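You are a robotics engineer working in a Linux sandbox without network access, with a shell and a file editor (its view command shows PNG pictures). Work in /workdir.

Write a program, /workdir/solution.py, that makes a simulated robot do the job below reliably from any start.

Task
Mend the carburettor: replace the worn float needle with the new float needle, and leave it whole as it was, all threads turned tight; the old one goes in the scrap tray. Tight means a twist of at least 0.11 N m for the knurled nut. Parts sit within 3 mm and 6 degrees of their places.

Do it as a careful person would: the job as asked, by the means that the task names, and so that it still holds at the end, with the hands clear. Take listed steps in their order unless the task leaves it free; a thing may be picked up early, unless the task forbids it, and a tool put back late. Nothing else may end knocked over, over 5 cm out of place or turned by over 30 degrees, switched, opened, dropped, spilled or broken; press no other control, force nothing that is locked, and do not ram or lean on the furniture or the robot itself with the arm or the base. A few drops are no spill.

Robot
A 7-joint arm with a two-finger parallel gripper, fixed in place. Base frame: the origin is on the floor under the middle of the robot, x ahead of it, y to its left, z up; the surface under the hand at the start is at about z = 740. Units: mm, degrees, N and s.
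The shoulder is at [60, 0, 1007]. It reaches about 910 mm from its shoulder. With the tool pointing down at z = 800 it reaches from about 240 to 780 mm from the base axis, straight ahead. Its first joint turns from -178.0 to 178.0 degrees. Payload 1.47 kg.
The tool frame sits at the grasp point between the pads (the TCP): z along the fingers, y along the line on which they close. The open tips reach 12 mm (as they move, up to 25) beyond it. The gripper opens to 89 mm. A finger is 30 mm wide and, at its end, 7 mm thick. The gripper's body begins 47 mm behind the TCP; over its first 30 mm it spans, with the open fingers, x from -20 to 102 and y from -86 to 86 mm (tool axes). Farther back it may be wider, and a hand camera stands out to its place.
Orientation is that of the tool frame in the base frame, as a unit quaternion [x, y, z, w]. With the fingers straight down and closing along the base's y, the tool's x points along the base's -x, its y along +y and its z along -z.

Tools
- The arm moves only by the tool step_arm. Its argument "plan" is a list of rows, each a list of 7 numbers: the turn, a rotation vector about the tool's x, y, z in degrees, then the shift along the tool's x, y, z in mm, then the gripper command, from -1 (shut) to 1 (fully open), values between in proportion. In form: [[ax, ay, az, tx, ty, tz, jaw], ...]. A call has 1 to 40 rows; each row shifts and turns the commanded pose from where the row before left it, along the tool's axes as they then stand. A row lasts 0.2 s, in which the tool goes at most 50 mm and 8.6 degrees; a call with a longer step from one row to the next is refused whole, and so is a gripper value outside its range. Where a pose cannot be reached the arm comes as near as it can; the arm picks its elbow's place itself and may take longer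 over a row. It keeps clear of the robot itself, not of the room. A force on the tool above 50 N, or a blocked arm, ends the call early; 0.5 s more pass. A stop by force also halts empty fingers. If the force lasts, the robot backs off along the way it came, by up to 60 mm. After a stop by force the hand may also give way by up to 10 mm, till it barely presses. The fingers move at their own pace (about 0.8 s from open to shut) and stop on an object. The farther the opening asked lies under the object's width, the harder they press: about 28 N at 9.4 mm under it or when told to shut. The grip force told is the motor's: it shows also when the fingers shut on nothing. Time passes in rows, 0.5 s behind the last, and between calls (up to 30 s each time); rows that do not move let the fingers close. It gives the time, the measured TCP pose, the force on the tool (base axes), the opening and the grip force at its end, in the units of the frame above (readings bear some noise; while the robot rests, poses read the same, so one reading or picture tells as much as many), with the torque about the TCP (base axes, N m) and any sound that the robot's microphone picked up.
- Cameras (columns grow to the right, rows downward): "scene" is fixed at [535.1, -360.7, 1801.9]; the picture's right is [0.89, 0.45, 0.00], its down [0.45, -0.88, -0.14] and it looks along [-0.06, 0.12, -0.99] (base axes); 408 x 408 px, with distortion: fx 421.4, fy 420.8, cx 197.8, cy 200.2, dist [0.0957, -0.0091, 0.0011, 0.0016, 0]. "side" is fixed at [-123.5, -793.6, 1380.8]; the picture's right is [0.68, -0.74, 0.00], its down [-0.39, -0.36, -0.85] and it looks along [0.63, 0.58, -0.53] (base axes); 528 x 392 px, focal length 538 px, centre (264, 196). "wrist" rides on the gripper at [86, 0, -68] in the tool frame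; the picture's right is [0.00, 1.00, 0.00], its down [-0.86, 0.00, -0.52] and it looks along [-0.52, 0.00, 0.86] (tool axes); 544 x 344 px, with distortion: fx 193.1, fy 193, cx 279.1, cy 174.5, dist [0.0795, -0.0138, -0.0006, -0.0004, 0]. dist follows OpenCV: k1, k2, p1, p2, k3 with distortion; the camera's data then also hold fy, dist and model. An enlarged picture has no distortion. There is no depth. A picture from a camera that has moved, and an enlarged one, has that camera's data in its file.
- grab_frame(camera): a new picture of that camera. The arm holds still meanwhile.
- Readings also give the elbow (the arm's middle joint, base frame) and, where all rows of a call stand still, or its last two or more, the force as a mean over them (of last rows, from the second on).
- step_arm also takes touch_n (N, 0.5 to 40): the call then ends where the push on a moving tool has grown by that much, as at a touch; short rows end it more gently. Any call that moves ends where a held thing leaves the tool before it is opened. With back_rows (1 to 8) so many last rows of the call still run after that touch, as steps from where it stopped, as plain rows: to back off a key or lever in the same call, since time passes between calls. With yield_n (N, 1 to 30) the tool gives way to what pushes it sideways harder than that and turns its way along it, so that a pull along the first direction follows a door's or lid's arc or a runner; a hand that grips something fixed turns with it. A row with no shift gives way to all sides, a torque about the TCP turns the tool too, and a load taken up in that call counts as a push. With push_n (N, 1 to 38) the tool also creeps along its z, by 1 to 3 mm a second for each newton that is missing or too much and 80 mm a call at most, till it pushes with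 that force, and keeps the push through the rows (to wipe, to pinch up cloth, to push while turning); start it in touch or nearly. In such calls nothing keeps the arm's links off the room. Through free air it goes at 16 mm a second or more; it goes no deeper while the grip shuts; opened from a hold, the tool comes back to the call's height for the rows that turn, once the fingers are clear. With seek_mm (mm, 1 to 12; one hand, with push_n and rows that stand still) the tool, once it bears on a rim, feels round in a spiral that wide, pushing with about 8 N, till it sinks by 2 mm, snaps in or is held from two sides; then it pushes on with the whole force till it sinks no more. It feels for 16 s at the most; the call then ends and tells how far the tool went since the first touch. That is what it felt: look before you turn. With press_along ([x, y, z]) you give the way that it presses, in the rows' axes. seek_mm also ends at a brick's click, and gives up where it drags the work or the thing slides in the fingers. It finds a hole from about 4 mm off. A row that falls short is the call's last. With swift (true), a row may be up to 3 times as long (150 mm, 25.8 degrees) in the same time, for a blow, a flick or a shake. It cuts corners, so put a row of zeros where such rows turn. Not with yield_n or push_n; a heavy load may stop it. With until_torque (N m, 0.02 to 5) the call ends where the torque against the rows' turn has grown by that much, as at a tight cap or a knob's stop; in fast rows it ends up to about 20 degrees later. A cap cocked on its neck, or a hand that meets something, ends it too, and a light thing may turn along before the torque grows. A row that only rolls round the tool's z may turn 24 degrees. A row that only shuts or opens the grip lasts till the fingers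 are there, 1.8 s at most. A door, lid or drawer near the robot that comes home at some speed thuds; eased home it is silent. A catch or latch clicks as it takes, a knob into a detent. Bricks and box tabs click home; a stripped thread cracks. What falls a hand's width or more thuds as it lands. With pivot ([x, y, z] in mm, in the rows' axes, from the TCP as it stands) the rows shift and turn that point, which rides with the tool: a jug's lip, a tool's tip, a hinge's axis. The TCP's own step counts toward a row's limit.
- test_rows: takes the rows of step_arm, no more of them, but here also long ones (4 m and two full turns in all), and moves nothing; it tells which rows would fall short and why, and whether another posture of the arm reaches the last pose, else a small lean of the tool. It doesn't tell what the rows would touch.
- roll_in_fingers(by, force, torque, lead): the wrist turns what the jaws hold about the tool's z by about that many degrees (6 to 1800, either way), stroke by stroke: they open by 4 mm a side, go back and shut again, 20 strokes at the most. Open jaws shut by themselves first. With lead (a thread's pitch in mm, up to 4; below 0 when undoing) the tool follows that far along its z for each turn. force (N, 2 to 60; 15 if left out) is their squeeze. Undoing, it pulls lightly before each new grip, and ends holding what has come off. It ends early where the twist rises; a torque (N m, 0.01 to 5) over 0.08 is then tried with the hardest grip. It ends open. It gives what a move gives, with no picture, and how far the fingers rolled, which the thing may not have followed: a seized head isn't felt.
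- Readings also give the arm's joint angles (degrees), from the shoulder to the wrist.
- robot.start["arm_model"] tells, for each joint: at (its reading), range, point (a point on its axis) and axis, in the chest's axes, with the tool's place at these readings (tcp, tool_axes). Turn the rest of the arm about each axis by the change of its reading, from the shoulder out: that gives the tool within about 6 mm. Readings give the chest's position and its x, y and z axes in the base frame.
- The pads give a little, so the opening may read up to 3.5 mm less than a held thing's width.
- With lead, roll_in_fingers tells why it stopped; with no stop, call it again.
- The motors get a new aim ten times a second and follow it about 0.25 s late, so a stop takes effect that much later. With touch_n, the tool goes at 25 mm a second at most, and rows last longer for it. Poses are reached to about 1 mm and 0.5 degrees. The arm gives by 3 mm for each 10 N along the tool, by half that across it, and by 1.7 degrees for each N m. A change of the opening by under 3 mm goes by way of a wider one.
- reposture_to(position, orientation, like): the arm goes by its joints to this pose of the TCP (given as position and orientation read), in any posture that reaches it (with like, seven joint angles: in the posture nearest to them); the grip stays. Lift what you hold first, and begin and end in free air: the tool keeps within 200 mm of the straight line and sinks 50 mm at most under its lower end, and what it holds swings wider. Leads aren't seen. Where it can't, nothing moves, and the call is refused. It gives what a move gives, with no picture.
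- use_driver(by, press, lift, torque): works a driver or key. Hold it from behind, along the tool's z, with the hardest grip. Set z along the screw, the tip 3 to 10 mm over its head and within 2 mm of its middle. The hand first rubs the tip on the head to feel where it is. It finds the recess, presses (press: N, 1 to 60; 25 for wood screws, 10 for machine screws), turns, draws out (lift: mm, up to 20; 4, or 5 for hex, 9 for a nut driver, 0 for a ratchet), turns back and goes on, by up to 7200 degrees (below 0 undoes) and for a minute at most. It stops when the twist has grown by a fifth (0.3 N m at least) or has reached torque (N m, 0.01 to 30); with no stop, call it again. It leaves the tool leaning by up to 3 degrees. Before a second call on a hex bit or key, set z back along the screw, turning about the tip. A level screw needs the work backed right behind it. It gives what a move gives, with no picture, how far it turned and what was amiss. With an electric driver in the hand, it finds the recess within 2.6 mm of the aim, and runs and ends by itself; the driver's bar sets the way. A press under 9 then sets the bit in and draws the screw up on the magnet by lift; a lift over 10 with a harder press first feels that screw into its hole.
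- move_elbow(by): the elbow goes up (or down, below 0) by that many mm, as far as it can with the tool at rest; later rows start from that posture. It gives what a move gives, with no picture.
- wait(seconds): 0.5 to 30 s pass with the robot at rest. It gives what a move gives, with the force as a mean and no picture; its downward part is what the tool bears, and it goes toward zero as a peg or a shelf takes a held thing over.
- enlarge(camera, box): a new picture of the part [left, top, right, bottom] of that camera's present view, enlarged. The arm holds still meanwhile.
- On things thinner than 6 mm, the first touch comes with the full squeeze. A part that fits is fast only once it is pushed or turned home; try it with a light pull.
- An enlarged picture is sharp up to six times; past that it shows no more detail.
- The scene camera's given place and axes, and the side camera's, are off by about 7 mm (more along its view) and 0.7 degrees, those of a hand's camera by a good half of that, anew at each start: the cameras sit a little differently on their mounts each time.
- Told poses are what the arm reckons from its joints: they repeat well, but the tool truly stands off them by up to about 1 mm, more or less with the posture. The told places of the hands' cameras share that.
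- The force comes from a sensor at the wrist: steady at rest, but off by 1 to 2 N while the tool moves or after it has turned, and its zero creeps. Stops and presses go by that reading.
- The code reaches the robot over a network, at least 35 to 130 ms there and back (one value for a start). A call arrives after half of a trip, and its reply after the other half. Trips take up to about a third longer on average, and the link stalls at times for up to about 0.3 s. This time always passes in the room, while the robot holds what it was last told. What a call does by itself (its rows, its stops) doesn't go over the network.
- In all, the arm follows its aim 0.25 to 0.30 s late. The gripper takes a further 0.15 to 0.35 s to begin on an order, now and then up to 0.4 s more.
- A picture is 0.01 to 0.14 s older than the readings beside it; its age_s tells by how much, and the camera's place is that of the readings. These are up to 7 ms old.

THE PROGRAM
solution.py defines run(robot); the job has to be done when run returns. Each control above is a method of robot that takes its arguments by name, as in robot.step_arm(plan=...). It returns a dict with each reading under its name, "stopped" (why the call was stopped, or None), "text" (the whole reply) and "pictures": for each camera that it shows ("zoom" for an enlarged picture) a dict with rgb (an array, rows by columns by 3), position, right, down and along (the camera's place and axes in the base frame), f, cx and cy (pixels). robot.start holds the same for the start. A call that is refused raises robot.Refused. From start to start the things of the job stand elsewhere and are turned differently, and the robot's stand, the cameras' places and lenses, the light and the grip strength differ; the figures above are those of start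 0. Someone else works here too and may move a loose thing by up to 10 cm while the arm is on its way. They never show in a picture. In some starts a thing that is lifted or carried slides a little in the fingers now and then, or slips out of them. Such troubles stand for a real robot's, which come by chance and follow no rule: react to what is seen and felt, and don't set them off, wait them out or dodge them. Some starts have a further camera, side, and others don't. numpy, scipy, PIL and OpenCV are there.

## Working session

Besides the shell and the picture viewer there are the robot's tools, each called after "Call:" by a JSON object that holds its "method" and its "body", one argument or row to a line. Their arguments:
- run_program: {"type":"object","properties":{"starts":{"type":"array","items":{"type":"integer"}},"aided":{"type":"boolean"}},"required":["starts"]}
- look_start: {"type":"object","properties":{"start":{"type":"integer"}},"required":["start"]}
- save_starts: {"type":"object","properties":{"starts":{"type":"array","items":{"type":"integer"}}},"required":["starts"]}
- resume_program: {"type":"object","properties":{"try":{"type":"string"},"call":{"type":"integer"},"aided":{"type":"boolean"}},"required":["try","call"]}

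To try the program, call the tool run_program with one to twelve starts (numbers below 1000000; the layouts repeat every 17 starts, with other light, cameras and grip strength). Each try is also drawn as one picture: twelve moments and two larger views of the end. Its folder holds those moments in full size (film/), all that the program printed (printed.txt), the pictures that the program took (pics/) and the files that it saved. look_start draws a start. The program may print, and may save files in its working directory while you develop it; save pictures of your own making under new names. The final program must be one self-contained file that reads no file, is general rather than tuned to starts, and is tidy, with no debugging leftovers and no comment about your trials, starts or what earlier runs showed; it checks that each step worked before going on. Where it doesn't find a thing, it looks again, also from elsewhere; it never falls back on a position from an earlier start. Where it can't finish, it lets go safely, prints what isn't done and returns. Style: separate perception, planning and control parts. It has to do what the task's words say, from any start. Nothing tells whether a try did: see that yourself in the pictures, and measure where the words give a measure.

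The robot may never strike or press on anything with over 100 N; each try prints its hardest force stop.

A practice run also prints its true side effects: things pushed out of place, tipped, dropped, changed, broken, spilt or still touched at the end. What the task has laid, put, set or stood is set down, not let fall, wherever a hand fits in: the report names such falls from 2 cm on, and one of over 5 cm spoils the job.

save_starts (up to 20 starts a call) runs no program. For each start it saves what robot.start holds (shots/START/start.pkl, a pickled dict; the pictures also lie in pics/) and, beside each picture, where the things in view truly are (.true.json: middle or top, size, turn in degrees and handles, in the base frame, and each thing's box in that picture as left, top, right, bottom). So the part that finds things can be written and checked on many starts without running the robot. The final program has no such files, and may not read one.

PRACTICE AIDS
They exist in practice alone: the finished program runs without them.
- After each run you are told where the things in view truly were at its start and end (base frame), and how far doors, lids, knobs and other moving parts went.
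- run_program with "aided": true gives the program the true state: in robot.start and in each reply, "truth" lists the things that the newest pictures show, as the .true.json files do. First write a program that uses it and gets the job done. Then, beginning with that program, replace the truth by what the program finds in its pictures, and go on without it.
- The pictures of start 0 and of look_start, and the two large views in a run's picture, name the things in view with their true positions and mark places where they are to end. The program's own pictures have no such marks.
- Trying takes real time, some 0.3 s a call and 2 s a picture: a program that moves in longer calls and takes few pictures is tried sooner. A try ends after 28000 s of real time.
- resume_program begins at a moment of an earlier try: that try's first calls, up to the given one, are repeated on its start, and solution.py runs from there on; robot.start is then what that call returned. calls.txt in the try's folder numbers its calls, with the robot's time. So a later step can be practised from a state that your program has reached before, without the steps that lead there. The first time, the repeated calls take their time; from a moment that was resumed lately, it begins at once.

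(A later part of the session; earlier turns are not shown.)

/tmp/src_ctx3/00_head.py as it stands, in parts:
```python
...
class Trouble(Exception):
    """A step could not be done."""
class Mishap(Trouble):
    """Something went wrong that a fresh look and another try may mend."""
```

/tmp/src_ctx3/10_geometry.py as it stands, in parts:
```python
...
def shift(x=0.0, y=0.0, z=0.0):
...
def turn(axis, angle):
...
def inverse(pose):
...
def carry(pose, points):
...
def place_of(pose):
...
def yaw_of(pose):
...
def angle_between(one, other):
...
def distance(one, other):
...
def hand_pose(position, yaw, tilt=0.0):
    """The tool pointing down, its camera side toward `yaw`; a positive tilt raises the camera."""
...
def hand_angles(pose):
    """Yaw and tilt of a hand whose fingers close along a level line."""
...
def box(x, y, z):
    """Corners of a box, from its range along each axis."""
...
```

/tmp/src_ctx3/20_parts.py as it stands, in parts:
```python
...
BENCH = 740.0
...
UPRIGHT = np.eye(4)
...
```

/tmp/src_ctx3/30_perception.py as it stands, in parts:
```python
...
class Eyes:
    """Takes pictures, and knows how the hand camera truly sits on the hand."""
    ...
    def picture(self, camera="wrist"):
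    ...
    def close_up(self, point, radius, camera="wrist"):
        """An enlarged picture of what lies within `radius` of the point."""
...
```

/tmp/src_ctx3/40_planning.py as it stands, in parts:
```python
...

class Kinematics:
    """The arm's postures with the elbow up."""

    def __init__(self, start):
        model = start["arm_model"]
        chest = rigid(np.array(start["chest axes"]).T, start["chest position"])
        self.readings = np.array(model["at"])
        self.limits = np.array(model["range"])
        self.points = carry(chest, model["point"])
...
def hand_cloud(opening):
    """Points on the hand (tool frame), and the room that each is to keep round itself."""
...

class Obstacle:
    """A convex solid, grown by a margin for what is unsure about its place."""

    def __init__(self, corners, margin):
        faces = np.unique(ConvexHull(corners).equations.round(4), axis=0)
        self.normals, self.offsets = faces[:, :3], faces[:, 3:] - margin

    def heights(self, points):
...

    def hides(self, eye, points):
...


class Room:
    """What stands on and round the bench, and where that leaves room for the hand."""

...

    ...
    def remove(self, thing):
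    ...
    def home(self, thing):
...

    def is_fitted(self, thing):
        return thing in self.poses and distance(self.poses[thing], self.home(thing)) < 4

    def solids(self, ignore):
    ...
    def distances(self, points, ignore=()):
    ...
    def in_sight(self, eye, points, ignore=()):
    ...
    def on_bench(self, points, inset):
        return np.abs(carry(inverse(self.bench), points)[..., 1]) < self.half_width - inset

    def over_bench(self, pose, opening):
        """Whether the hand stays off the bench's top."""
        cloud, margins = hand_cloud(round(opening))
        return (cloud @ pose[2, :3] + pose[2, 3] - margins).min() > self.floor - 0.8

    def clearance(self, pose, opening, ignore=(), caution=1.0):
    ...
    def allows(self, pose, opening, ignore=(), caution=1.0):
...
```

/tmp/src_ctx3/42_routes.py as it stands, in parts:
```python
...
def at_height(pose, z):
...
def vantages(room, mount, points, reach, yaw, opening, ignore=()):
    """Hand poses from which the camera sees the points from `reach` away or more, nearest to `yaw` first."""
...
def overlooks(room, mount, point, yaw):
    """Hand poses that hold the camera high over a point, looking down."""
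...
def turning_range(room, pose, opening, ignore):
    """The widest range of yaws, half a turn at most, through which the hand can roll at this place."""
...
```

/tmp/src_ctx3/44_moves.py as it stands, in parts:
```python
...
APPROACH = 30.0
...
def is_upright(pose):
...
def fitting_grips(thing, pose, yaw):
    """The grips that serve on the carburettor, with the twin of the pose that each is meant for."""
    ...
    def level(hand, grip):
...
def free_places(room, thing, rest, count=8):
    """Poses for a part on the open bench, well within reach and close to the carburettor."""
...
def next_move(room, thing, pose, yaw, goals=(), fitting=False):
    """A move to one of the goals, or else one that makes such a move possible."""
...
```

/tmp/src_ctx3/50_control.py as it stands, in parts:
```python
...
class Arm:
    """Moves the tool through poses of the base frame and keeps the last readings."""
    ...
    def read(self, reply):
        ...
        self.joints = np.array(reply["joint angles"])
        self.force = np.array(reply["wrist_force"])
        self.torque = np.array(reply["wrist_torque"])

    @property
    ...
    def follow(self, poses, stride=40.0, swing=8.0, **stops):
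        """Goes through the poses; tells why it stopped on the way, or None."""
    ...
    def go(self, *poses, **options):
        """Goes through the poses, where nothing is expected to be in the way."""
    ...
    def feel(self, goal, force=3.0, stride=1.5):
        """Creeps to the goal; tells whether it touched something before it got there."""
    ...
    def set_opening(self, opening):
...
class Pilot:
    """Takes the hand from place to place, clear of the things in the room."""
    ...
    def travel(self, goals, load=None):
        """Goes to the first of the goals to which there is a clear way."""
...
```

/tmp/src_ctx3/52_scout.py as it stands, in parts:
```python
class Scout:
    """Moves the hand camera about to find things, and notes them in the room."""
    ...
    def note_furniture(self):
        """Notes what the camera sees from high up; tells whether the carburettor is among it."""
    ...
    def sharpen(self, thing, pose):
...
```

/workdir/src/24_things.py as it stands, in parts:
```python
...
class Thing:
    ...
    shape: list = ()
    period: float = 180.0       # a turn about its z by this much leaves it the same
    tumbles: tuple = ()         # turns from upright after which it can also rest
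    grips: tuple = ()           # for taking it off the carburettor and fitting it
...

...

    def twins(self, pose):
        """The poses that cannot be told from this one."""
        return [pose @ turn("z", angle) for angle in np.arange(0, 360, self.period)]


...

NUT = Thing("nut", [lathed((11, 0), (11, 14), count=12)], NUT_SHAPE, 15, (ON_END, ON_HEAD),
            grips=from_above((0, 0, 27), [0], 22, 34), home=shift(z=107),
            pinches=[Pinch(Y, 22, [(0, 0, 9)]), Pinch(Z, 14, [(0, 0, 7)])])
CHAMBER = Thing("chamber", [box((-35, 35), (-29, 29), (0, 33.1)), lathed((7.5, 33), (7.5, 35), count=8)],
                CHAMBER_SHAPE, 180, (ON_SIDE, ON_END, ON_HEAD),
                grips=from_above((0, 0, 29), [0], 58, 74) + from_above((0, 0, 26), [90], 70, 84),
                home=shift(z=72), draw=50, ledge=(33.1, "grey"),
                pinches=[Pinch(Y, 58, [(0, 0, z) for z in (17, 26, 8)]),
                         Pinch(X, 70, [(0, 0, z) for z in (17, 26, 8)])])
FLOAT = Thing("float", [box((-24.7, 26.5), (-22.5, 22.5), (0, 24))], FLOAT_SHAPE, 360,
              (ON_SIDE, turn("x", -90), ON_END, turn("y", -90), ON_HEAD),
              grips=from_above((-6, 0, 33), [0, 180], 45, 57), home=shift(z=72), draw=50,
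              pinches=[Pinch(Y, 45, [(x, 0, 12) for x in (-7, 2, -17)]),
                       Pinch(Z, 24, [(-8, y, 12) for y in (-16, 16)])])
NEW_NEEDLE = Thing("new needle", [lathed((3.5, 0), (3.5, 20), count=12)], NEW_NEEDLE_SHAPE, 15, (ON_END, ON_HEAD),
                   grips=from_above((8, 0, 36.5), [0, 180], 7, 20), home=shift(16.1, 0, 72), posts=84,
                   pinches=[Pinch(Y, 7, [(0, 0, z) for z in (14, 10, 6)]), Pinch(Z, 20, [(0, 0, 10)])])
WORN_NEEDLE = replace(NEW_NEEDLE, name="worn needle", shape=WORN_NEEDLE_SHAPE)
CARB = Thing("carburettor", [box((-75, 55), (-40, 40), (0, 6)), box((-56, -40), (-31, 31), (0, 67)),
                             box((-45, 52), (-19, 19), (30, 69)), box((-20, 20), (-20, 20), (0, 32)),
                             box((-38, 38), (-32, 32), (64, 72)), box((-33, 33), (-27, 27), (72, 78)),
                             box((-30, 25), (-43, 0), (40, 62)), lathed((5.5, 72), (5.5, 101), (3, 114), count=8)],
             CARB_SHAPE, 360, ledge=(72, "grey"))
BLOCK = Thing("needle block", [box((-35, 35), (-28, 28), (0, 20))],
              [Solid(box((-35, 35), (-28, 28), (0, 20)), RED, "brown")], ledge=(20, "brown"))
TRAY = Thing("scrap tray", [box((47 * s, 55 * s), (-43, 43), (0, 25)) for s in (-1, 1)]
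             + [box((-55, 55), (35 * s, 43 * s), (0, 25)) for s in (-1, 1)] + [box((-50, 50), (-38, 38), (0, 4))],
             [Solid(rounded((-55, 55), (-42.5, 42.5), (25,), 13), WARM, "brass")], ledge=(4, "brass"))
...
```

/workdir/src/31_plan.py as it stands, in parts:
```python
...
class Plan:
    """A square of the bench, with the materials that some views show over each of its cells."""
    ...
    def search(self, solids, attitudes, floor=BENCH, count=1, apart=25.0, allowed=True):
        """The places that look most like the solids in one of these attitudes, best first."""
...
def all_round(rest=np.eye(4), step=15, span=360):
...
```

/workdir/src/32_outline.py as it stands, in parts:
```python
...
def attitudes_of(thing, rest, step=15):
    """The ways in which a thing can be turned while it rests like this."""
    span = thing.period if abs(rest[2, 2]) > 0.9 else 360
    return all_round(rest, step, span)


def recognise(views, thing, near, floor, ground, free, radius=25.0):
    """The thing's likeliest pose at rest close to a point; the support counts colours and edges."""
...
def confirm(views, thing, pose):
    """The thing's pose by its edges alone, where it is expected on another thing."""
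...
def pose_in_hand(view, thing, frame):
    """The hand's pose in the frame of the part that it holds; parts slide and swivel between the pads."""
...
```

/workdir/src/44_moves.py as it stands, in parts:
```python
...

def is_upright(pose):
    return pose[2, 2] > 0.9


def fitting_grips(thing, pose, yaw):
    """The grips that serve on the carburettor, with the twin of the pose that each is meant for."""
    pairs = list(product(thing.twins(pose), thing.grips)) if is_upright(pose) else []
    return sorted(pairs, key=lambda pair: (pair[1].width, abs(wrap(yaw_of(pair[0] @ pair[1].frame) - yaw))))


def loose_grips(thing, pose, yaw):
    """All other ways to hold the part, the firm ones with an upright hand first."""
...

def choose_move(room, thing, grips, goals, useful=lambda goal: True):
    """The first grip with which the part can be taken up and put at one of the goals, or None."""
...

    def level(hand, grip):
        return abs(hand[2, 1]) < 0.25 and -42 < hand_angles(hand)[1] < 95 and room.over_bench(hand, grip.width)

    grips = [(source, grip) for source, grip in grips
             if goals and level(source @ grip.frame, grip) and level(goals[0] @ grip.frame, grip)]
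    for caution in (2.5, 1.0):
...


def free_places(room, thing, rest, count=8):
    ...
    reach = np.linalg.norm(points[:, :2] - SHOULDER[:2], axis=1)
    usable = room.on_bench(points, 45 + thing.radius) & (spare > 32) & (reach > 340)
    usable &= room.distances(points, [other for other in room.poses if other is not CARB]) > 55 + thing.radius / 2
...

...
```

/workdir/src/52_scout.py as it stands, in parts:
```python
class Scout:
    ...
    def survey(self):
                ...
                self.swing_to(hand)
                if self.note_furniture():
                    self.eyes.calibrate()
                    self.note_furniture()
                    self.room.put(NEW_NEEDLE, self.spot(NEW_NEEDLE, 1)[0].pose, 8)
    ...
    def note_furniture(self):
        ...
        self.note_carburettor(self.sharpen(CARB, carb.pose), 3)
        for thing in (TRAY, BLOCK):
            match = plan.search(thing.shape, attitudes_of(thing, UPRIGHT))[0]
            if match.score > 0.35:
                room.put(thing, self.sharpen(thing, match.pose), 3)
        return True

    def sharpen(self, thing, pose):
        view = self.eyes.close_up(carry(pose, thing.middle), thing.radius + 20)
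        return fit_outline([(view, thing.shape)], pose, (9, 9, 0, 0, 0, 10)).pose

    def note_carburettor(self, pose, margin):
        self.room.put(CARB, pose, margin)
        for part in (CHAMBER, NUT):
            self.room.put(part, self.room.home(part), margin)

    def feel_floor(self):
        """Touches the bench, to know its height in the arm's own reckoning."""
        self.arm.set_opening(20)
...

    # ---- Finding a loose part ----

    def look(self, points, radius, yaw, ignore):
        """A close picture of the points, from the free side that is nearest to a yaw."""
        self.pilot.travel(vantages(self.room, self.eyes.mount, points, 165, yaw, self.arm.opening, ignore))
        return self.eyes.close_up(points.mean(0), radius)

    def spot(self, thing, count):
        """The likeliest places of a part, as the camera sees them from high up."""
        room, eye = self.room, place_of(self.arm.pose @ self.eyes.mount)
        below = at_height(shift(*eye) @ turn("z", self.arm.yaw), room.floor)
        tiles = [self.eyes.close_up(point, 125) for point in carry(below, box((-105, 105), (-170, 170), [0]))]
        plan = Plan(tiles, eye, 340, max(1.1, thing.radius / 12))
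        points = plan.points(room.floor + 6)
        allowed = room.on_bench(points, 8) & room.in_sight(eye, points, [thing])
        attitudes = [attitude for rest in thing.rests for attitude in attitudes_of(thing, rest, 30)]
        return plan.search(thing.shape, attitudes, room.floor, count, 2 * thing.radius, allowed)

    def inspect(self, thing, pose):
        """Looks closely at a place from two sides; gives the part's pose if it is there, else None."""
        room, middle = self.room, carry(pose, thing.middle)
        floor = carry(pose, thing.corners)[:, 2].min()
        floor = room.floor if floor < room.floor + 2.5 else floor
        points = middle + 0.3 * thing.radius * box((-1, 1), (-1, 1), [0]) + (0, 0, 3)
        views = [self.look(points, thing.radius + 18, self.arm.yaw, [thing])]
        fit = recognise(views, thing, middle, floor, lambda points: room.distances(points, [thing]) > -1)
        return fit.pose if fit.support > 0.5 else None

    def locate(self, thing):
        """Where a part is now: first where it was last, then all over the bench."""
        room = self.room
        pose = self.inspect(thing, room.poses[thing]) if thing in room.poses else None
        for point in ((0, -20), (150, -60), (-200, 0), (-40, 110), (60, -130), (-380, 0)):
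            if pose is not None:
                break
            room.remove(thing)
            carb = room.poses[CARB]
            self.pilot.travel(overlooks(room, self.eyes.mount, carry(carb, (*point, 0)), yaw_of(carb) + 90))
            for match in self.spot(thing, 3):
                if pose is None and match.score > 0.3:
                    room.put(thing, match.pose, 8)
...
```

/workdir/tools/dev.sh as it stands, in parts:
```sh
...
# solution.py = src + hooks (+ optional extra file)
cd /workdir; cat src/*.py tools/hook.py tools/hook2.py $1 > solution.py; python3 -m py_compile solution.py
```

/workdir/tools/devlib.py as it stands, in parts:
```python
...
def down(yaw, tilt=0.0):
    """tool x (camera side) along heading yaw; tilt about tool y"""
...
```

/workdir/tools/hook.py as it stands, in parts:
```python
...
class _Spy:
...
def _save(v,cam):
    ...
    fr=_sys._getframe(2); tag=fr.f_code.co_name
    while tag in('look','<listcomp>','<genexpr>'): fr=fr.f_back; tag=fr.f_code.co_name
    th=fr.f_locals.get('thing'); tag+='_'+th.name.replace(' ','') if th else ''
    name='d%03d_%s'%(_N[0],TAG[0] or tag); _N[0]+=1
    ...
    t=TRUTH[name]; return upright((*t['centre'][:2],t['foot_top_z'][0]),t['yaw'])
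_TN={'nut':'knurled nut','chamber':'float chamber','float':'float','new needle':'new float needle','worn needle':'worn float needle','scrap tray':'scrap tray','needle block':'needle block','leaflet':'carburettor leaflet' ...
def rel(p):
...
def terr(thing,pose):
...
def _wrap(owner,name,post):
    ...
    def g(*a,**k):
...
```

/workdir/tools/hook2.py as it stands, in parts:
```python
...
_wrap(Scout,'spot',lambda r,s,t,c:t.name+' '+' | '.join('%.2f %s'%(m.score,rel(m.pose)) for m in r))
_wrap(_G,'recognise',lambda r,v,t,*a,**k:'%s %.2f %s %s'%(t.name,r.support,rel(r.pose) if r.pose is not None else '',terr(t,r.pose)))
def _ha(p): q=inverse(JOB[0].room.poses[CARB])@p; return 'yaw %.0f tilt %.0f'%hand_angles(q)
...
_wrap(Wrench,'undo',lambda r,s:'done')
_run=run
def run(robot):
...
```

View /workdir/v/a.png

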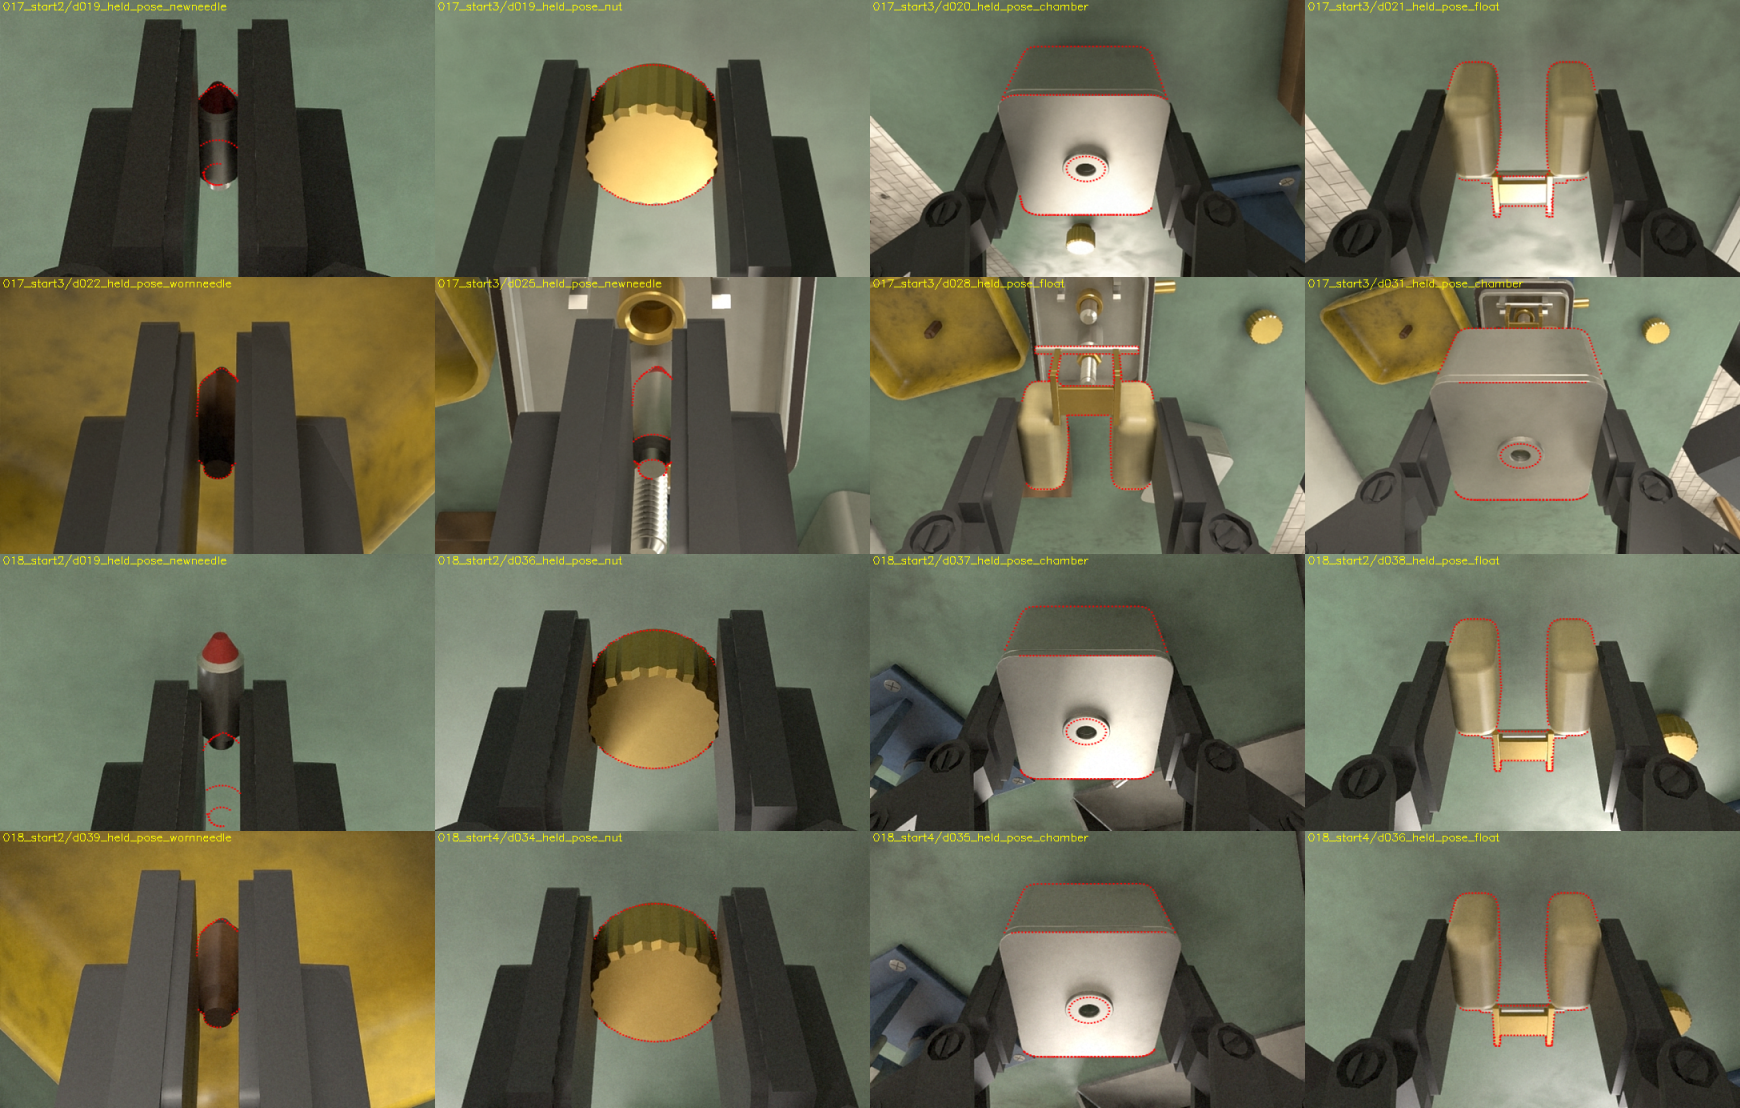

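```bash
cd /workdir && python3 - <<'EOF'
def sub(path, old, new):
    s=open(path).read(); assert s.count(old)==1,(path,old,s.count(old)); open(path,'w').write(s.replace(old,new))

P='src/40_planning.py'
sub(P,'''class Obstacle:
    """A convex solid, grown by a margin for what is unsure about its place."""

    def __init__(self, corners, margin):
        faces = np.unique(ConvexHull(corners).equations.round(4), axis=0)
        self.normals, self.offsets = faces[:, :3], faces[:, 3:] - margin
''','''def underside(pose, opening):
    """The height of the hand's lowest point."""
    cloud, margins = hand_cloud(round(opening))
    return float((cloud @ pose[2, :3] + pose[2, 3] - margins).min())


class Obstacle:
    """A convex solid, grown by a margin for what is unsure about its place; finger tips may touch its top."""

    def __init__(self, corners, margin):
        faces = np.unique(ConvexHull(corners).equations.round(4), axis=0)
        self.normals = faces[:, :3]
        self.offsets = faces[:, 3:] - np.where(faces[:, 2:3] > 0.99, -TOUCHING, margin)
''')
sub(P,'''class Kinematics:''','''TOUCHING = 0.8      # how far a planned pose may reach into a surface that is found by touch


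class Kinematics:''')
sub(P,'''    def is_fitted(self, thing):
        return thing in self.poses and distance(self.poses[thing], self.home(thing)) < 4
''','''    def at_home(self, thing, pose, within=8.0):
        return distance(pose, self.home(thing)) < within

    def is_fitted(self, thing):
        """Whether the part was last seen sitting properly on the carburettor."""
        pose = self.poses.get(thing)
        return pose is not None and self.at_home(thing, pose, 2.5) and min(
            angle_between(twin, self.home(thing)) for twin in thing.twins(pose, 3)) < 4.5

    def ground(self, thing, pose):
        """The height and the material of what a part at rest lies on."""
        middle, bottom = carry(pose, thing.middle), carry(pose, thing.corners)[:, 2].min()
        for _, height, material in sorted(self.ledges(thing, middle), key=lambda ledge: -ledge[1]):
            if bottom > height - 3:
                return height, material
        return self.floor, "bench"

    def ledges(self, thing, point=None):
        """The tops on which a part can lie, as poses, heights and materials; only those under a point, if given."""
        return [(pose, pose[2, 3] + other.ledge[0], other.ledge[1]) for other, pose in self.poses.items()
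                if other.ledge and other is not thing and is_upright(pose)
                and (point is None or is_over(other, pose, point))]
''')
sub(P,'''        return np.abs(carry(inverse(self.bench), points)[..., 1]) < self.half_width - inset

    def over_bench(self, pose, opening):
        """Whether the hand stays off the bench's top."""
        cloud, margins = hand_cloud(round(opening))
        return (cloud @ pose[2, :3] + pose[2, 3] - margins).min() > self.floor - 0.8
''','''        """Whether the points lie over the stretch of the bench where the work is."""
        return (np.abs(carry(inverse(self.bench), points)[..., :2]) < (480, self.half_width - inset)).all(-1)

    def over_bench(self, pose, opening):
        return underside(pose, opening) > self.floor - TOUCHING
''')
sub(P,'''class Room:''','''def is_upright(pose):
    return pose[2, 2] > 0.9


def is_over(thing, pose, point, inset=0.0):
    """Whether the point lies over the upright thing."""
    offset = carry(inverse(pose), point) - thing.middle
    return bool((np.abs(offset[:2]) < np.ptp(thing.corners, axis=0)[:2] / 2 - inset).all())


class Room:''')
sub('src/44_moves.py','''def is_upright(pose):
    return pose[2, 2] > 0.9


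''','')
sub('src/24_things.py','''    def twins(self, pose):
        """The poses that cannot be told from this one."""
        return [pose @ turn("z", angle) for angle in np.arange(0, 360, self.period)]''','''    def twins(self, pose, step=15):
        """The poses that cannot be told from this one; a round thing's lie `step` apart."""
        return [pose @ turn("z", angle) for angle in np.arange(0, 360, self.period or step)]''')
sub('src/24_things.py','''NUT_SHAPE, 15, (''','''NUT_SHAPE, 0, (''')
sub('src/24_things.py','''NEW_NEEDLE_SHAPE, 15, (''','''NEW_NEEDLE_SHAPE, 0, (''')
sub('src/24_things.py','''leaves it the same
''','''leaves it the same; 0 if it is round
''')
sub('src/32_outline.py','''    span = thing.period if abs''','''    span = thing.period or step if abs''')
sub('src/44_moves.py','(reach > 340)','(reach > 320)')

# ---- scout
s=open('src/52_scout.py').read()
s=s[:s.index('    # ---- Finding a loose part')]+'''    # ---- Finding a loose part ----

    def look(self, points, radius, yaw, ignore):
        """A close picture of the points, from the free side that is nearest to a yaw."""
        self.pilot.travel(vantages(self.room, self.eyes.mount, points, 165, yaw, self.arm.opening, ignore))
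        return self.eyes.close_up(points.mean(0), radius)

    def look_twice(self, thing, middle, radius):
        """Close pictures of a part's place from two sides."""
        points = middle + 0.3 * thing.radius * box((-1, 1), (-1, 1), [0])
        ignore = [other for other, solids in self.room.obstacles.items()
                  if other is thing or any(solid.heights(points).max(0).min() < 2 for solid in solids)]
        views = [self.look(points, radius, self.arm.yaw, ignore)]
        inward = np.copysign(90, self.arm.joints[6])
        return views + [self.look(points, radius, self.arm.yaw + inward, ignore)]

    def overlook(self, point):
        carb = self.room.poses[CARB]
        self.pilot.travel(overlooks(self.room, self.eyes.mount, point, yaw_of(carb) + 90))

    def spot(self, thing, count):
        """The likeliest places of a part, as the camera sees them from high up."""
        room, eye = self.room, place_of(self.arm.pose @ self.eyes.mount)
        below = at_height(shift(*eye) @ turn("z", self.arm.yaw), room.floor)
        tiles = [self.eyes.close_up(point, 125) for point in carry(below, box((-105, 105), (-170, 170), [0]))]
        plan = Plan(tiles, eye, 340, max(1.1, thing.radius / 12))
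        points = plan.points(room.floor + 6)
        allowed = room.on_bench(points, 8) & room.in_sight(eye, points, [thing])
        attitudes = [attitude for rest in thing.rests for attitude in attitudes_of(thing, rest, 30)]
        return plan.search(thing.shape, attitudes, room.floor, count, 2 * thing.radius, allowed)

    def inspect(self, thing, pose, radius=22.0):
        """Looks closely round a place; gives the part's pose if it is there, else None."""
        room, middle = self.room, carry(pose, thing.middle)
        floor, ground = room.ground(thing, pose)
        views = self.look_twice(thing, middle + (0, 0, 3), thing.radius + radius)
        if ground == "grey":
            fit = confirm(views, thing, pose)
            if fit.support > 0.37:
                return fit.pose
        fit = recognise(views, thing, middle, floor, ground, lambda points: room.distances(points, [thing]) > -1, radius)
        return fit.pose if fit.support > 0.47 else None

    def places_to_inspect(self, thing):
        """Where the part was last, then its likeliest places all over the bench, then the tops of other things."""
        room = self.room
        points = list(carry(room.poses[CARB], [(0, -20, 0), (150, -60, 0), (-200, 0, 0), (-40, 110, 0), (60, -130, 0)]))
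        if thing in room.poses:
            points.insert(0, place_of(room.poses[thing]))
            yield room.poses[thing], 22
        for count, point in enumerate(points):
            room.remove(thing)
            self.overlook(point)
            self.note_loose_furniture()
            yield from ((match.pose, 22) for match in self.spot(thing, 3) if match.score > 0.3)
            if count == 1:
                yield from ((at_height(pose, height), 45) for pose, height, _ in room.ledges(thing))

    def locate(self, thing):
        """Where a part is now."""
        for guess, radius in self.places_to_inspect(thing):
            self.room.put(thing, guess, 8)
            pose = self.inspect(thing, guess, radius)
            if pose is not None:
                self.room.put(thing, pose)
                return pose
        raise Trouble(f"the {thing.name} is nowhere to be seen")

    def locate_tray(self):
        room = self.room
        points = [(0, -20, 0), (200, -40, 0), (-40, 110, 0), (-200, 0, 0)]
        for point in [place_of(room.poses.get(TRAY, room.poses[CARB])), *carry(room.poses[CARB], points)]:
            self.overlook(point)
            if TRAY in self.note_loose_furniture():
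                return room.poses[TRAY]
        raise Trouble("the scrap tray is nowhere to be seen")


'''
open('src/52_scout.py','w').write(s)
sub('src/52_scout.py','''        for thing in (TRAY, BLOCK):
            match = plan.search(thing.shape, attitudes_of(thing, UPRIGHT))[0]
            if match.score > 0.35:
                room.put(thing, self.sharpen(thing, match.pose), 3)
        return True
''','''        return True

    def note_loose_furniture(self):
        """Notes the tray and the block, which somebody may have moved; gives those that it sees."""
        room, view = self.room, self.eyes.picture()
        plan = Plan([view], place_of(view.pose), 500, 4)
        matches = {thing: plan.search(thing.shape, attitudes_of(thing, UPRIGHT), room.floor,
                                      allowed=room.on_bench(plan.points(room.floor), 20))[0] for thing in (TRAY, BLOCK)}
        seen = [thing for thing, match in matches.items() if match.score > 0.35]
        for thing in seen:
            room.put(thing, self.sharpen(thing, matches[thing].pose), 3)
        return seen
''')
sub('src/52_scout.py','''                    self.note_furniture()
                    self.room.put(NEW''','''                    self.note_furniture()
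                    self.note_loose_furniture()
                    self.room.put(NEW''')
EOF
cat > src/54_handler.py <<'EOF'
class Handler:
    """Takes parts up and puts them down."""
    PECKS = ((0, 0), (1.3, 0), (-1.3, 0), (0, 1.3), (0, -1.3), (2.6, 0), (-2.6, 0))

    def __init__(self, arm, eyes, room, pilot):
        self.arm, self.eyes, self.room, self.pilot = arm, eyes, room, pilot
        self.thing, self.grip = None, None

    def landing(self, thing, pose):
        """The height at which the open finger tips land round a part."""
        if self.room.at_home(thing, pose):
            return self.room.poses[CARB][2, 3] + thing.posts
        return self.room.ground(thing, pose)[0]

    def headroom(self, thing, pose):
        """How far over this pose a part is carried."""
        return thing.draw if self.room.at_home(thing, pose) else APPROACH

    def holds(self, grip):
        return abs(self.arm.opening - grip.width + 1) < 3.5 and self.arm.grip_force > 8

    def squeeze(self, thing, grip):
        self.arm.set_opening(max(grip.width - 12, 0))
        if not self.holds(grip):
            raise Mishap(f"the fingers have not closed on the {thing.name}")

    def reach_for(self, thing, pose, grip):
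        """Brings the open fingers round the part; by touch where their tips have to land."""
        arm, hand = self.arm, pose @ grip.frame
        arm.set_opening(grip.gap)
        self.pilot.travel([hand @ shift(z=-APPROACH)])
        if underside(hand, grip.gap) > self.landing(thing, pose) + 1.5:
            arm.feel(hand, stride=3.0)
        elif not arm.feel(shift(z=3) @ hand, stride=3.0):
            arm.feel(shift(z=-3) @ hand, 2.0, 0.8)
        if distance(arm.pose, hand) > 3.5:
            raise Mishap(f"the fingers met something on their way to the {thing.name}")

    def lift(self, thing, grip, height):
        self.thing, self.grip = thing, grip
        self.room.remove(thing)
        self.arm.go(shift(z=height) @ self.arm.aim, stride=10.0)

    def take(self, thing, pose, grip):
        self.reach_for(thing, pose, grip)
        self.squeeze(thing, grip)
        self.lift(thing, grip, self.headroom(thing, pose))

    def check_hold(self):
        """Looks at the held part; where it has slid in the fingers, the grip is taken as it now is."""
        thing, grip = self.thing, self.grip
        if not self.holds(grip):
            raise Mishap(f"the {thing.name} has slipped")
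        view = self.eyes.close_up(carry(self.arm.pose @ inverse(grip.frame), thing.middle), thing.radius + 12)
        fit = pose_in_hand(view, thing, grip.frame)
        planned, seen = (inverse(frame) @ shift(*thing.middle) for frame in (grip.frame, fit.pose))
        if angle_between(planned, seen) < (6 if thing.radius < 20 else 3):
            seen[:3, :3] = planned[:3, :3]
        slid = (np.abs(place_of(seen) - place_of(planned)) > (1.8, 1.8, 2.5)).any() or angle_between(planned, seen) > 1
        if fit.support > 0.3 and slid:
            self.grip = grip._replace(frame=shift(*thing.middle) @ inverse(seen))

    def hover(self, goal):
        """Carries the held part to over its goal."""
        over = shift(z=self.headroom(self.thing, goal)) @ goal
        self.pilot.travel([over @ self.grip.frame], carry(inverse(self.grip.frame), self.thing.corners))
        self.check_hold()
        self.arm.go(over @ self.grip.frame, stride=10.0)

    def lower(self, goal):
        """Lowers the held part till it touches; tells how far short of the goal that was."""
        arm, hand = self.arm, goal @ self.grip.frame
        if not arm.feel(shift(z=4) @ hand, stride=3.0) and not arm.feel(shift(z=-7) @ hand, stride=1.0):
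            raise Mishap(f"there is nothing under the {self.thing.name}")
        return arm.pose[2, 3] - hand[2, 3]

    def seat(self, goal):
        """Lowers the held part into its place on the carburettor, trying a little to each side if it catches."""
        for peck in self.PECKS:
            aside = shift(*self.arm.pose[:3, :2] @ peck) @ goal
            self.arm.go(at_height(aside @ self.grip.frame, self.arm.aim[2, 3]), stride=3.0)
            if self.lower(aside) < 2.3:
                return
            self.arm.go(shift(z=4) @ self.arm.aim, stride=3.0)
            self.check_hold()
        raise Mishap(f"the {self.thing.name} does not go into its place")

    def put(self, goal):
        """Carries the held part to its goal, sets it down by touch and lets go."""
        arm, thing = self.arm, self.thing
        self.hover(goal)
        if self.room.at_home(thing, goal):
            self.seat(goal)
            rise = self.landing(thing, goal) + 1.2 - underside(arm.aim, self.grip.gap)
            if rise > 0:
                arm.go(shift(z=rise) @ arm.aim)
        elif self.lower(goal) > 6:
            raise Mishap(f"something is in the way of the {thing.name}")
        self.room.put(thing, arm.pose @ inverse(self.grip.frame))
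        self.release(self.grip.gap)

    def release(self, gap):
        self.thing = None
        self.arm.set_opening(gap)
        self.arm.go(self.arm.aim @ shift(z=-APPROACH), stride=10.0)

    def carry_out(self, thing, move):
        self.take(thing, move.source, move.grip)
        self.put(move.goal)

    def set_aside(self):
        """Sets the held part down on the open bench, resting much as it hangs."""
        room, thing, hand = self.room, self.thing, self.arm.aim
        pose = hand @ inverse(self.grip.frame)
        rests = sorted(thing.rests, key=lambda rest: -rest[2, :3] @ pose[2, :3])
        places = [place for rest in rests for place in free_places(room, thing, rest)]
        places.sort(key=lambda place: (place[2, :3] @ pose[2, :3] < 0.8, angle_between(place, pose) // 45))
        for place in places:
            if is_level(room, place @ self.grip.frame, self.grip) and room.allows(place @ self.grip.frame,
                                                                                   self.grip.gap, caution=2.5):
                return self.put(place)
        raise Trouble(f"there is no room to set the {thing.name} down")

    def recover(self):
        """After a mishap: ends with empty, open fingers clear of the work."""
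        arm, thing = self.arm, self.thing
        if thing and self.holds(self.grip):
            arm.go(at_height(arm.aim, arm.aim[2, 3] + 45), stride=10.0)
            return self.set_aside()
        if thing:
            self.room.put(thing, at_height(shift(*place_of(arm.pose)), self.room.floor), 8)
        self.release(max(arm.opening + 10, 20) if arm.grip_force > 8 else arm.opening)


class Wrench:
    """Turns the nut on its stud, stroke by stroke."""
    PITCH = 1.0
    THREAD = 6.4        # how far over its seat the nut meets the stud's thread
    TIGHT = 0.13        # N m

    def __init__(self, arm, room, handler):
        self.arm, self.room, self.handler = arm, room, handler
        self.grip = NUT.grips[0]
        self.seat = place_of(room.home(NUT) @ self.grip.frame)
        self.low, self.high = turning_range(room, room.home(NUT) @ self.grip.frame, self.grip.gap, [NUT])
        self.lead = self.PITCH * (self.high - self.low) / 360

    def hand(self, yaw, rise):
        return hand_pose(self.seat + (0, 0, rise), yaw)

    def nut(self, yaw, rise):
        return self.hand(yaw, rise) @ inverse(self.grip.frame)

    def roll(self, start, end, rise, swing=18.5, **stops):
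        poses = [self.hand(yaw, rise) for yaw in np.linspace(start, end, 3)]
        return self.arm.follow(poses, swing=swing, **stops)

    def regrip(self, start, end, rise):
        self.arm.set_opening(self.grip.gap)
        if self.roll(start, end, rise):
            raise Mishap("the hand met something as it turned back")
        self.handler.squeeze(NUT, self.grip)

    def holds_fast(self):
        """Pulls lightly on the nut."""
        return self.arm.feel(shift(z=4) @ self.arm.aim, 4.0, 1.0)

    def undo(self):
        """Unscrews the nut and ends holding it over the stud."""
        self.handler.reach_for(NUT, self.nut(self.low, 0), self.grip)
        self.handler.squeeze(NUT, self.grip)
        for rise in np.arange(0, 2 * self.THREAD, self.lead):
            if self.roll(self.low, self.high, rise):
                raise Mishap("the hand met something as it undid the nut")
            if not self.holds_fast():
                return self.handler.lift(NUT, self.grip, NUT.draw - rise)
            self.regrip(self.high, self.low, rise + self.lead)
        raise Trouble("the nut does not come off")

    def start_thread(self):
        """Sets the held nut on the stud and turns it till the thread holds it."""
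        handler, goal = self.handler, self.nut(self.high, self.THREAD)
        handler.hover(goal)
        handler.seat(goal)
        on_stud = self.arm.aim @ inverse(handler.grip.frame)
        for turned in (self.low - self.high, 0):
            yaws = np.linspace(0, turned, 13) if turned else np.linspace(self.low - self.high, 0, 13)
            if turned:
                self.arm.go(*(shift(z=-0.8) @ on_stud @ turn("z", yaw) @ handler.grip.frame for yaw in yaws), swing=18.5)
        if not self.holds_fast():
            raise Mishap("the nut has not taken the thread")
        handler.thing = None
        self.room.put(NUT, on_stud)

    def do_up(self):
        """Screws the nut down till it stops, and makes sure of the twist with a slow turn."""
        yaw = self.low
        for rise in np.arange(self.THREAD - self.lead, -self.THREAD, -self.lead):
            self.regrip(yaw, self.high, max(rise, 0))
            stopped = self.roll(self.high, self.low, max(rise - self.lead / 2, 0), until_torque=self.TIGHT)
            yaw = self.low + (self.arm.yaw - self.low + 20) % 360 - 20
            if stopped and rise < 1.5:
                self.regrip(yaw, self.high, 0)
                self.roll(self.high, self.high - 30, 0, 3.0)
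                self.regrip(self.high - 30, self.high, 0)
                tight = self.roll(self.high, self.high - 30, 0, 3.0, until_torque=self.TIGHT)
                yaw = self.low + (self.arm.yaw - self.low + 20) % 360 - 20
                if tight:
                    self.room.put(NUT, self.room.home(NUT))
                    return self.handler.release(self.grip.gap)
        raise Trouble("the nut does not come tight")


EOF
cat > src/60_job.py <<'EOF'
# ======================================================================================================
# The job
# ======================================================================================================

class Job:
    """The steps in their order; each goes on till a look shows that it is done."""
    TRIES = 12

    def __init__(self, robot):
        self.arm = Arm(robot)
        self.eyes = Eyes(robot, self.arm)
        self.room = Room(Kinematics(robot.start))
        self.pilot = Pilot(self.arm, self.room)
        self.scout = Scout(self.arm, self.eyes, self.room, self.pilot)
        self.handler = Handler(self.arm, self.eyes, self.room, self.pilot)

    def persist(self, attempt):
        """Repeats an attempt till it finds nothing left to do; clears up after each mishap."""
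        upset = False
        for _ in range(self.TRIES):
            try:
                if upset:
                    self.handler.recover()
                    upset = False
                if attempt():
                    return
            except Mishap as mishap:
                print(f"Trying again: {mishap}.")
                upset = True
        raise Trouble("too many tries went wrong")

    def move(self, thing, goals=(), fitting=False):
        pose = self.room.poses[thing]
        self.handler.carry_out(thing, next_move(self.room, thing, pose, self.arm.yaw, goals, fitting))

    def is_ready(self, thing):
        """Whether a part stands clear of the carburettor, so that it can be taken up and fitted in one move."""
        room, pose = self.room, self.room.poses[thing]
        return not is_over(CARB, room.poses[CARB], place_of(pose)) and bool(
            choose_move(room, thing, fitting_grips(thing, pose, self.arm.yaw), free_places(room, thing, UPRIGHT)))

    def stand_new_needle(self):
        """A lying needle is stood up by way of the chamber's top, the one place where the hand can lie level."""
        def attempt():
            self.scout.locate(NEW_NEEDLE)
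            return self.is_ready(NEW_NEEDLE) or self.move(NEW_NEEDLE)

        self.persist(attempt)

    def take_off(self, thing):
        def attempt():
            pose = self.scout.locate(thing)
            if not is_over(CARB, self.room.poses[CARB], place_of(pose)):
                return True
            if thing is NUT and self.room.at_home(NUT, pose):
                Wrench(self.arm, self.room, self.handler).undo()
                return self.handler.set_aside()
            return self.move(thing)

        self.persist(attempt)

    def scrap_worn_needle(self):
        def attempt():
            tray = self.scout.locate_tray()
            pose = self.scout.locate(WORN_NEEDLE)
            places = [tray @ shift(x, 0, TRAY.ledge[0]) @ attitude for rest in WORN_NEEDLE.rests[:2]
                      for x in (0, -15, 15) for attitude in all_round(rest, 30)]
            places = [place for place in places if is_upright(place) == is_upright(pose)]
            return is_over(TRAY, tray, carry(pose, WORN_NEEDLE.middle), 8) or self.move(WORN_NEEDLE, places)

        self.room.put(WORN_NEEDLE, self.room.home(WORN_NEEDLE))
        self.persist(attempt)

    def fit(self, thing):
        def attempt():
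            pose = self.scout.locate(thing)
            if thing is NEW_NEEDLE and not is_upright(pose):
                self.fit(CHAMBER)
                self.stand_new_needle()
                return self.take_off(CHAMBER)
            homes = [self.room.home(thing)] if thing is NEW_NEEDLE else thing.twins(self.room.home(thing))
            return self.room.is_fitted(thing) or self.move(thing, homes, True)

        self.persist(attempt)

    def screw_on_nut(self):
        def attempt():
            pose = self.scout.locate(NUT)
            wrench = Wrench(self.arm, self.room, self.handler)
            if self.room.at_home(NUT, pose):
                self.handler.reach_for(NUT, wrench.nut(wrench.low, wrench.THREAD), wrench.grip)
            else:
                move = next_move(self.room, NUT, pose, self.arm.yaw, [wrench.nut(wrench.high, wrench.THREAD)], True)
                if not self.room.at_home(NUT, move.goal):
                    return self.handler.carry_out(NUT, move)
                self.handler.take(NUT, move.source, move.grip)
                wrench.start_thread()
            wrench.do_up()
            return True

        self.persist(attempt)

    def take_float_out(self):
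        self.room.put(FLOAT, self.room.home(FLOAT))
        self.take_off(FLOAT)

    def steps(self):
        return [("find the work", self.scout.survey),
                ("stand the new needle ready", self.stand_new_needle),
                ("undo the nut", lambda: self.take_off(NUT)),
                ("lift the chamber off", lambda: self.take_off(CHAMBER)),
                ("take the float out", self.take_float_out),
                ("put the worn needle in the scrap tray", self.scrap_worn_needle),
                ("put the new needle in", lambda: self.fit(NEW_NEEDLE)),
                ("put the float back", lambda: self.fit(FLOAT)),
                ("put the chamber back", lambda: self.fit(CHAMBER)),
                ("screw the nut tight", self.screw_on_nut)]

    def stand_clear(self):
        if self.handler.thing or self.arm.grip_force > 8:
            self.handler.recover()
        self.arm.go(at_height(self.arm.aim, max(self.arm.aim[2, 3], BENCH + 260)))


def run(robot):
    job = Job(robot)
    steps = job.steps()
    try:
        while steps:
            steps[0][1]()
            steps.pop(0)
    except (Trouble, robot.Refused) as trouble:
        print(f"Stopped: {trouble}. Not done: {'; '.join(name for name, _ in steps)}.")
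    try:
        job.stand_clear()
    except (Trouble, robot.Refused) as trouble:
        print(f"The hand is not clear of the work: {trouble}.")
EOF
python3 - <<'EOF'
import os; os.chdir('/workdir')
def sub(path, old, new):
    s=open(path).read(); assert s.count(old)==1,(path,old,s.count(old)); open(path,'w').write(s.replace(old,new))
sub('src/54_handler.py','''        for turned in (self.low - self.high, 0):
            yaws = np.linspace(0, turned, 13) if turned else np.linspace(self.low - self.high, 0, 13)
            if turned:
                self.arm.go(*(shift(z=-0.8) @ on_stud @ turn("z", yaw) @ handler.grip.frame for yaw in yaws), swing=18.5)
''','''        self.arm.go(*(shift(z=-0.8) @ on_stud @ turn("z", yaw) @ handler.grip.frame
                      for yaw in np.linspace(0, self.low - self.high, 13)), swing=18.5)
''')
sub('src/50_control.py','''        self.force = np.array(reply["wrist_force"])
        self.torque = np.array(reply["wrist_torque"])
''','''        self.grip_force = reply["gripper_force"]
''')
sub('src/44_moves.py','''    def level(hand, grip):
        return abs(hand[2, 1]) < 0.25 and -42 < hand_angles(hand)[1] < 95 and room.over_bench(hand, grip.width)

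    grips = [(source, grip) for source, grip in grips
             if goals and level(source @ grip.frame, grip) and level(goals[0] @ grip.frame, grip)]''','''    grips = [(source, grip) for source, grip in grips
             if goals and all(is_level(room, pose @ grip.frame, grip) for pose in (source, goals[0]))]''')
sub('src/44_moves.py','''def choose_move(''','''def is_level(room, hand, grip):
    """Whether the fingers close along a level line over the bench, at a tilt that the hand can take."""
    return abs(hand[2, 1]) < 0.25 and -42 < hand_angles(hand)[1] < 95 and room.over_bench(hand, grip.width)


def choose_move(''')

h=open('tools/hook2.py').read()
h=h.replace("'float':'float'","'float':'twin float'")
a=h.index("_wrap(_G,'recognise'"); b=h.index("_run=run")
h=h[:a]+'''_wrap(_G,'recognise',lambda r,v,t,*a,**k:'%s %.2f %s %s %s'%(t.name,r.support,rel(r.pose) if r.pose is not None else '',terr(t,r.pose),v[0].name[:4]))
_wrap(_G,'confirm',lambda r,v,t,*a,**k:'%s %.2f %s %s %s'%(t.name,r.support,rel(r.pose),terr(t,r.pose),v[0].name[:4]))
def _ha(p): q=inverse(JOB[0].room.poses[CARB])@p; return 'yaw %.0f tilt %.0f'%hand_angles(q)
_wrap(Handler,'take',lambda r,s,t,src,g:'%s %s op %.1f'%(t.name,_ha(src@g.frame),s.arm.opening))
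def _hp(r,v,t,frame):
    q=inverse(r.pose); e=carry(q,t.middle)-carry(inverse(frame),t.middle)
    return '%s %.2f shift %s rot %.1f %s %s'%(t.name,r.support,e,Rotation.from_matrix((q@frame)[:3,:3]).as_rotvec(degrees=True)[1],terr(t,v.hand@q),v.name[:4])
_wrap(_G,'pose_in_hand',_hp)
_wrap(Handler,'lower',lambda r,s,goal:'%s %s %s short %.1f'%(s.thing.name,rel(goal),_ha(goal@s.grip.frame),r))
_wrap(Handler,'recover',lambda r,s:'done')
_wrap(Scout,'note_loose_furniture',lambda r,s:' '.join('%s %s'%(t.name,rel(s.room.poses[t])[:-7]) for t in r))
for _n in ('undo','do_up','start_thread'): _wrap(Wrench,_n,lambda r,s:'done range %.0f'%(s.high-s.low))
_wrap(Pilot,'travel',lambda *a:None)
'''+h[b:]
open('tools/hook2.py','w').write(h)
h=open('tools/hook.py').read()
h=h.replace("in('look','<listcomp>','<genexpr>')","in('look','look_twice','<listcomp>','<genexpr>')").replace("th=fr.f_locals.get('thing');","th=fr.f_locals.get('thing');")
open('tools/hook.py','w').write(h)
EOF
tools/dev.sh && echo ok
```

```text
ok
```

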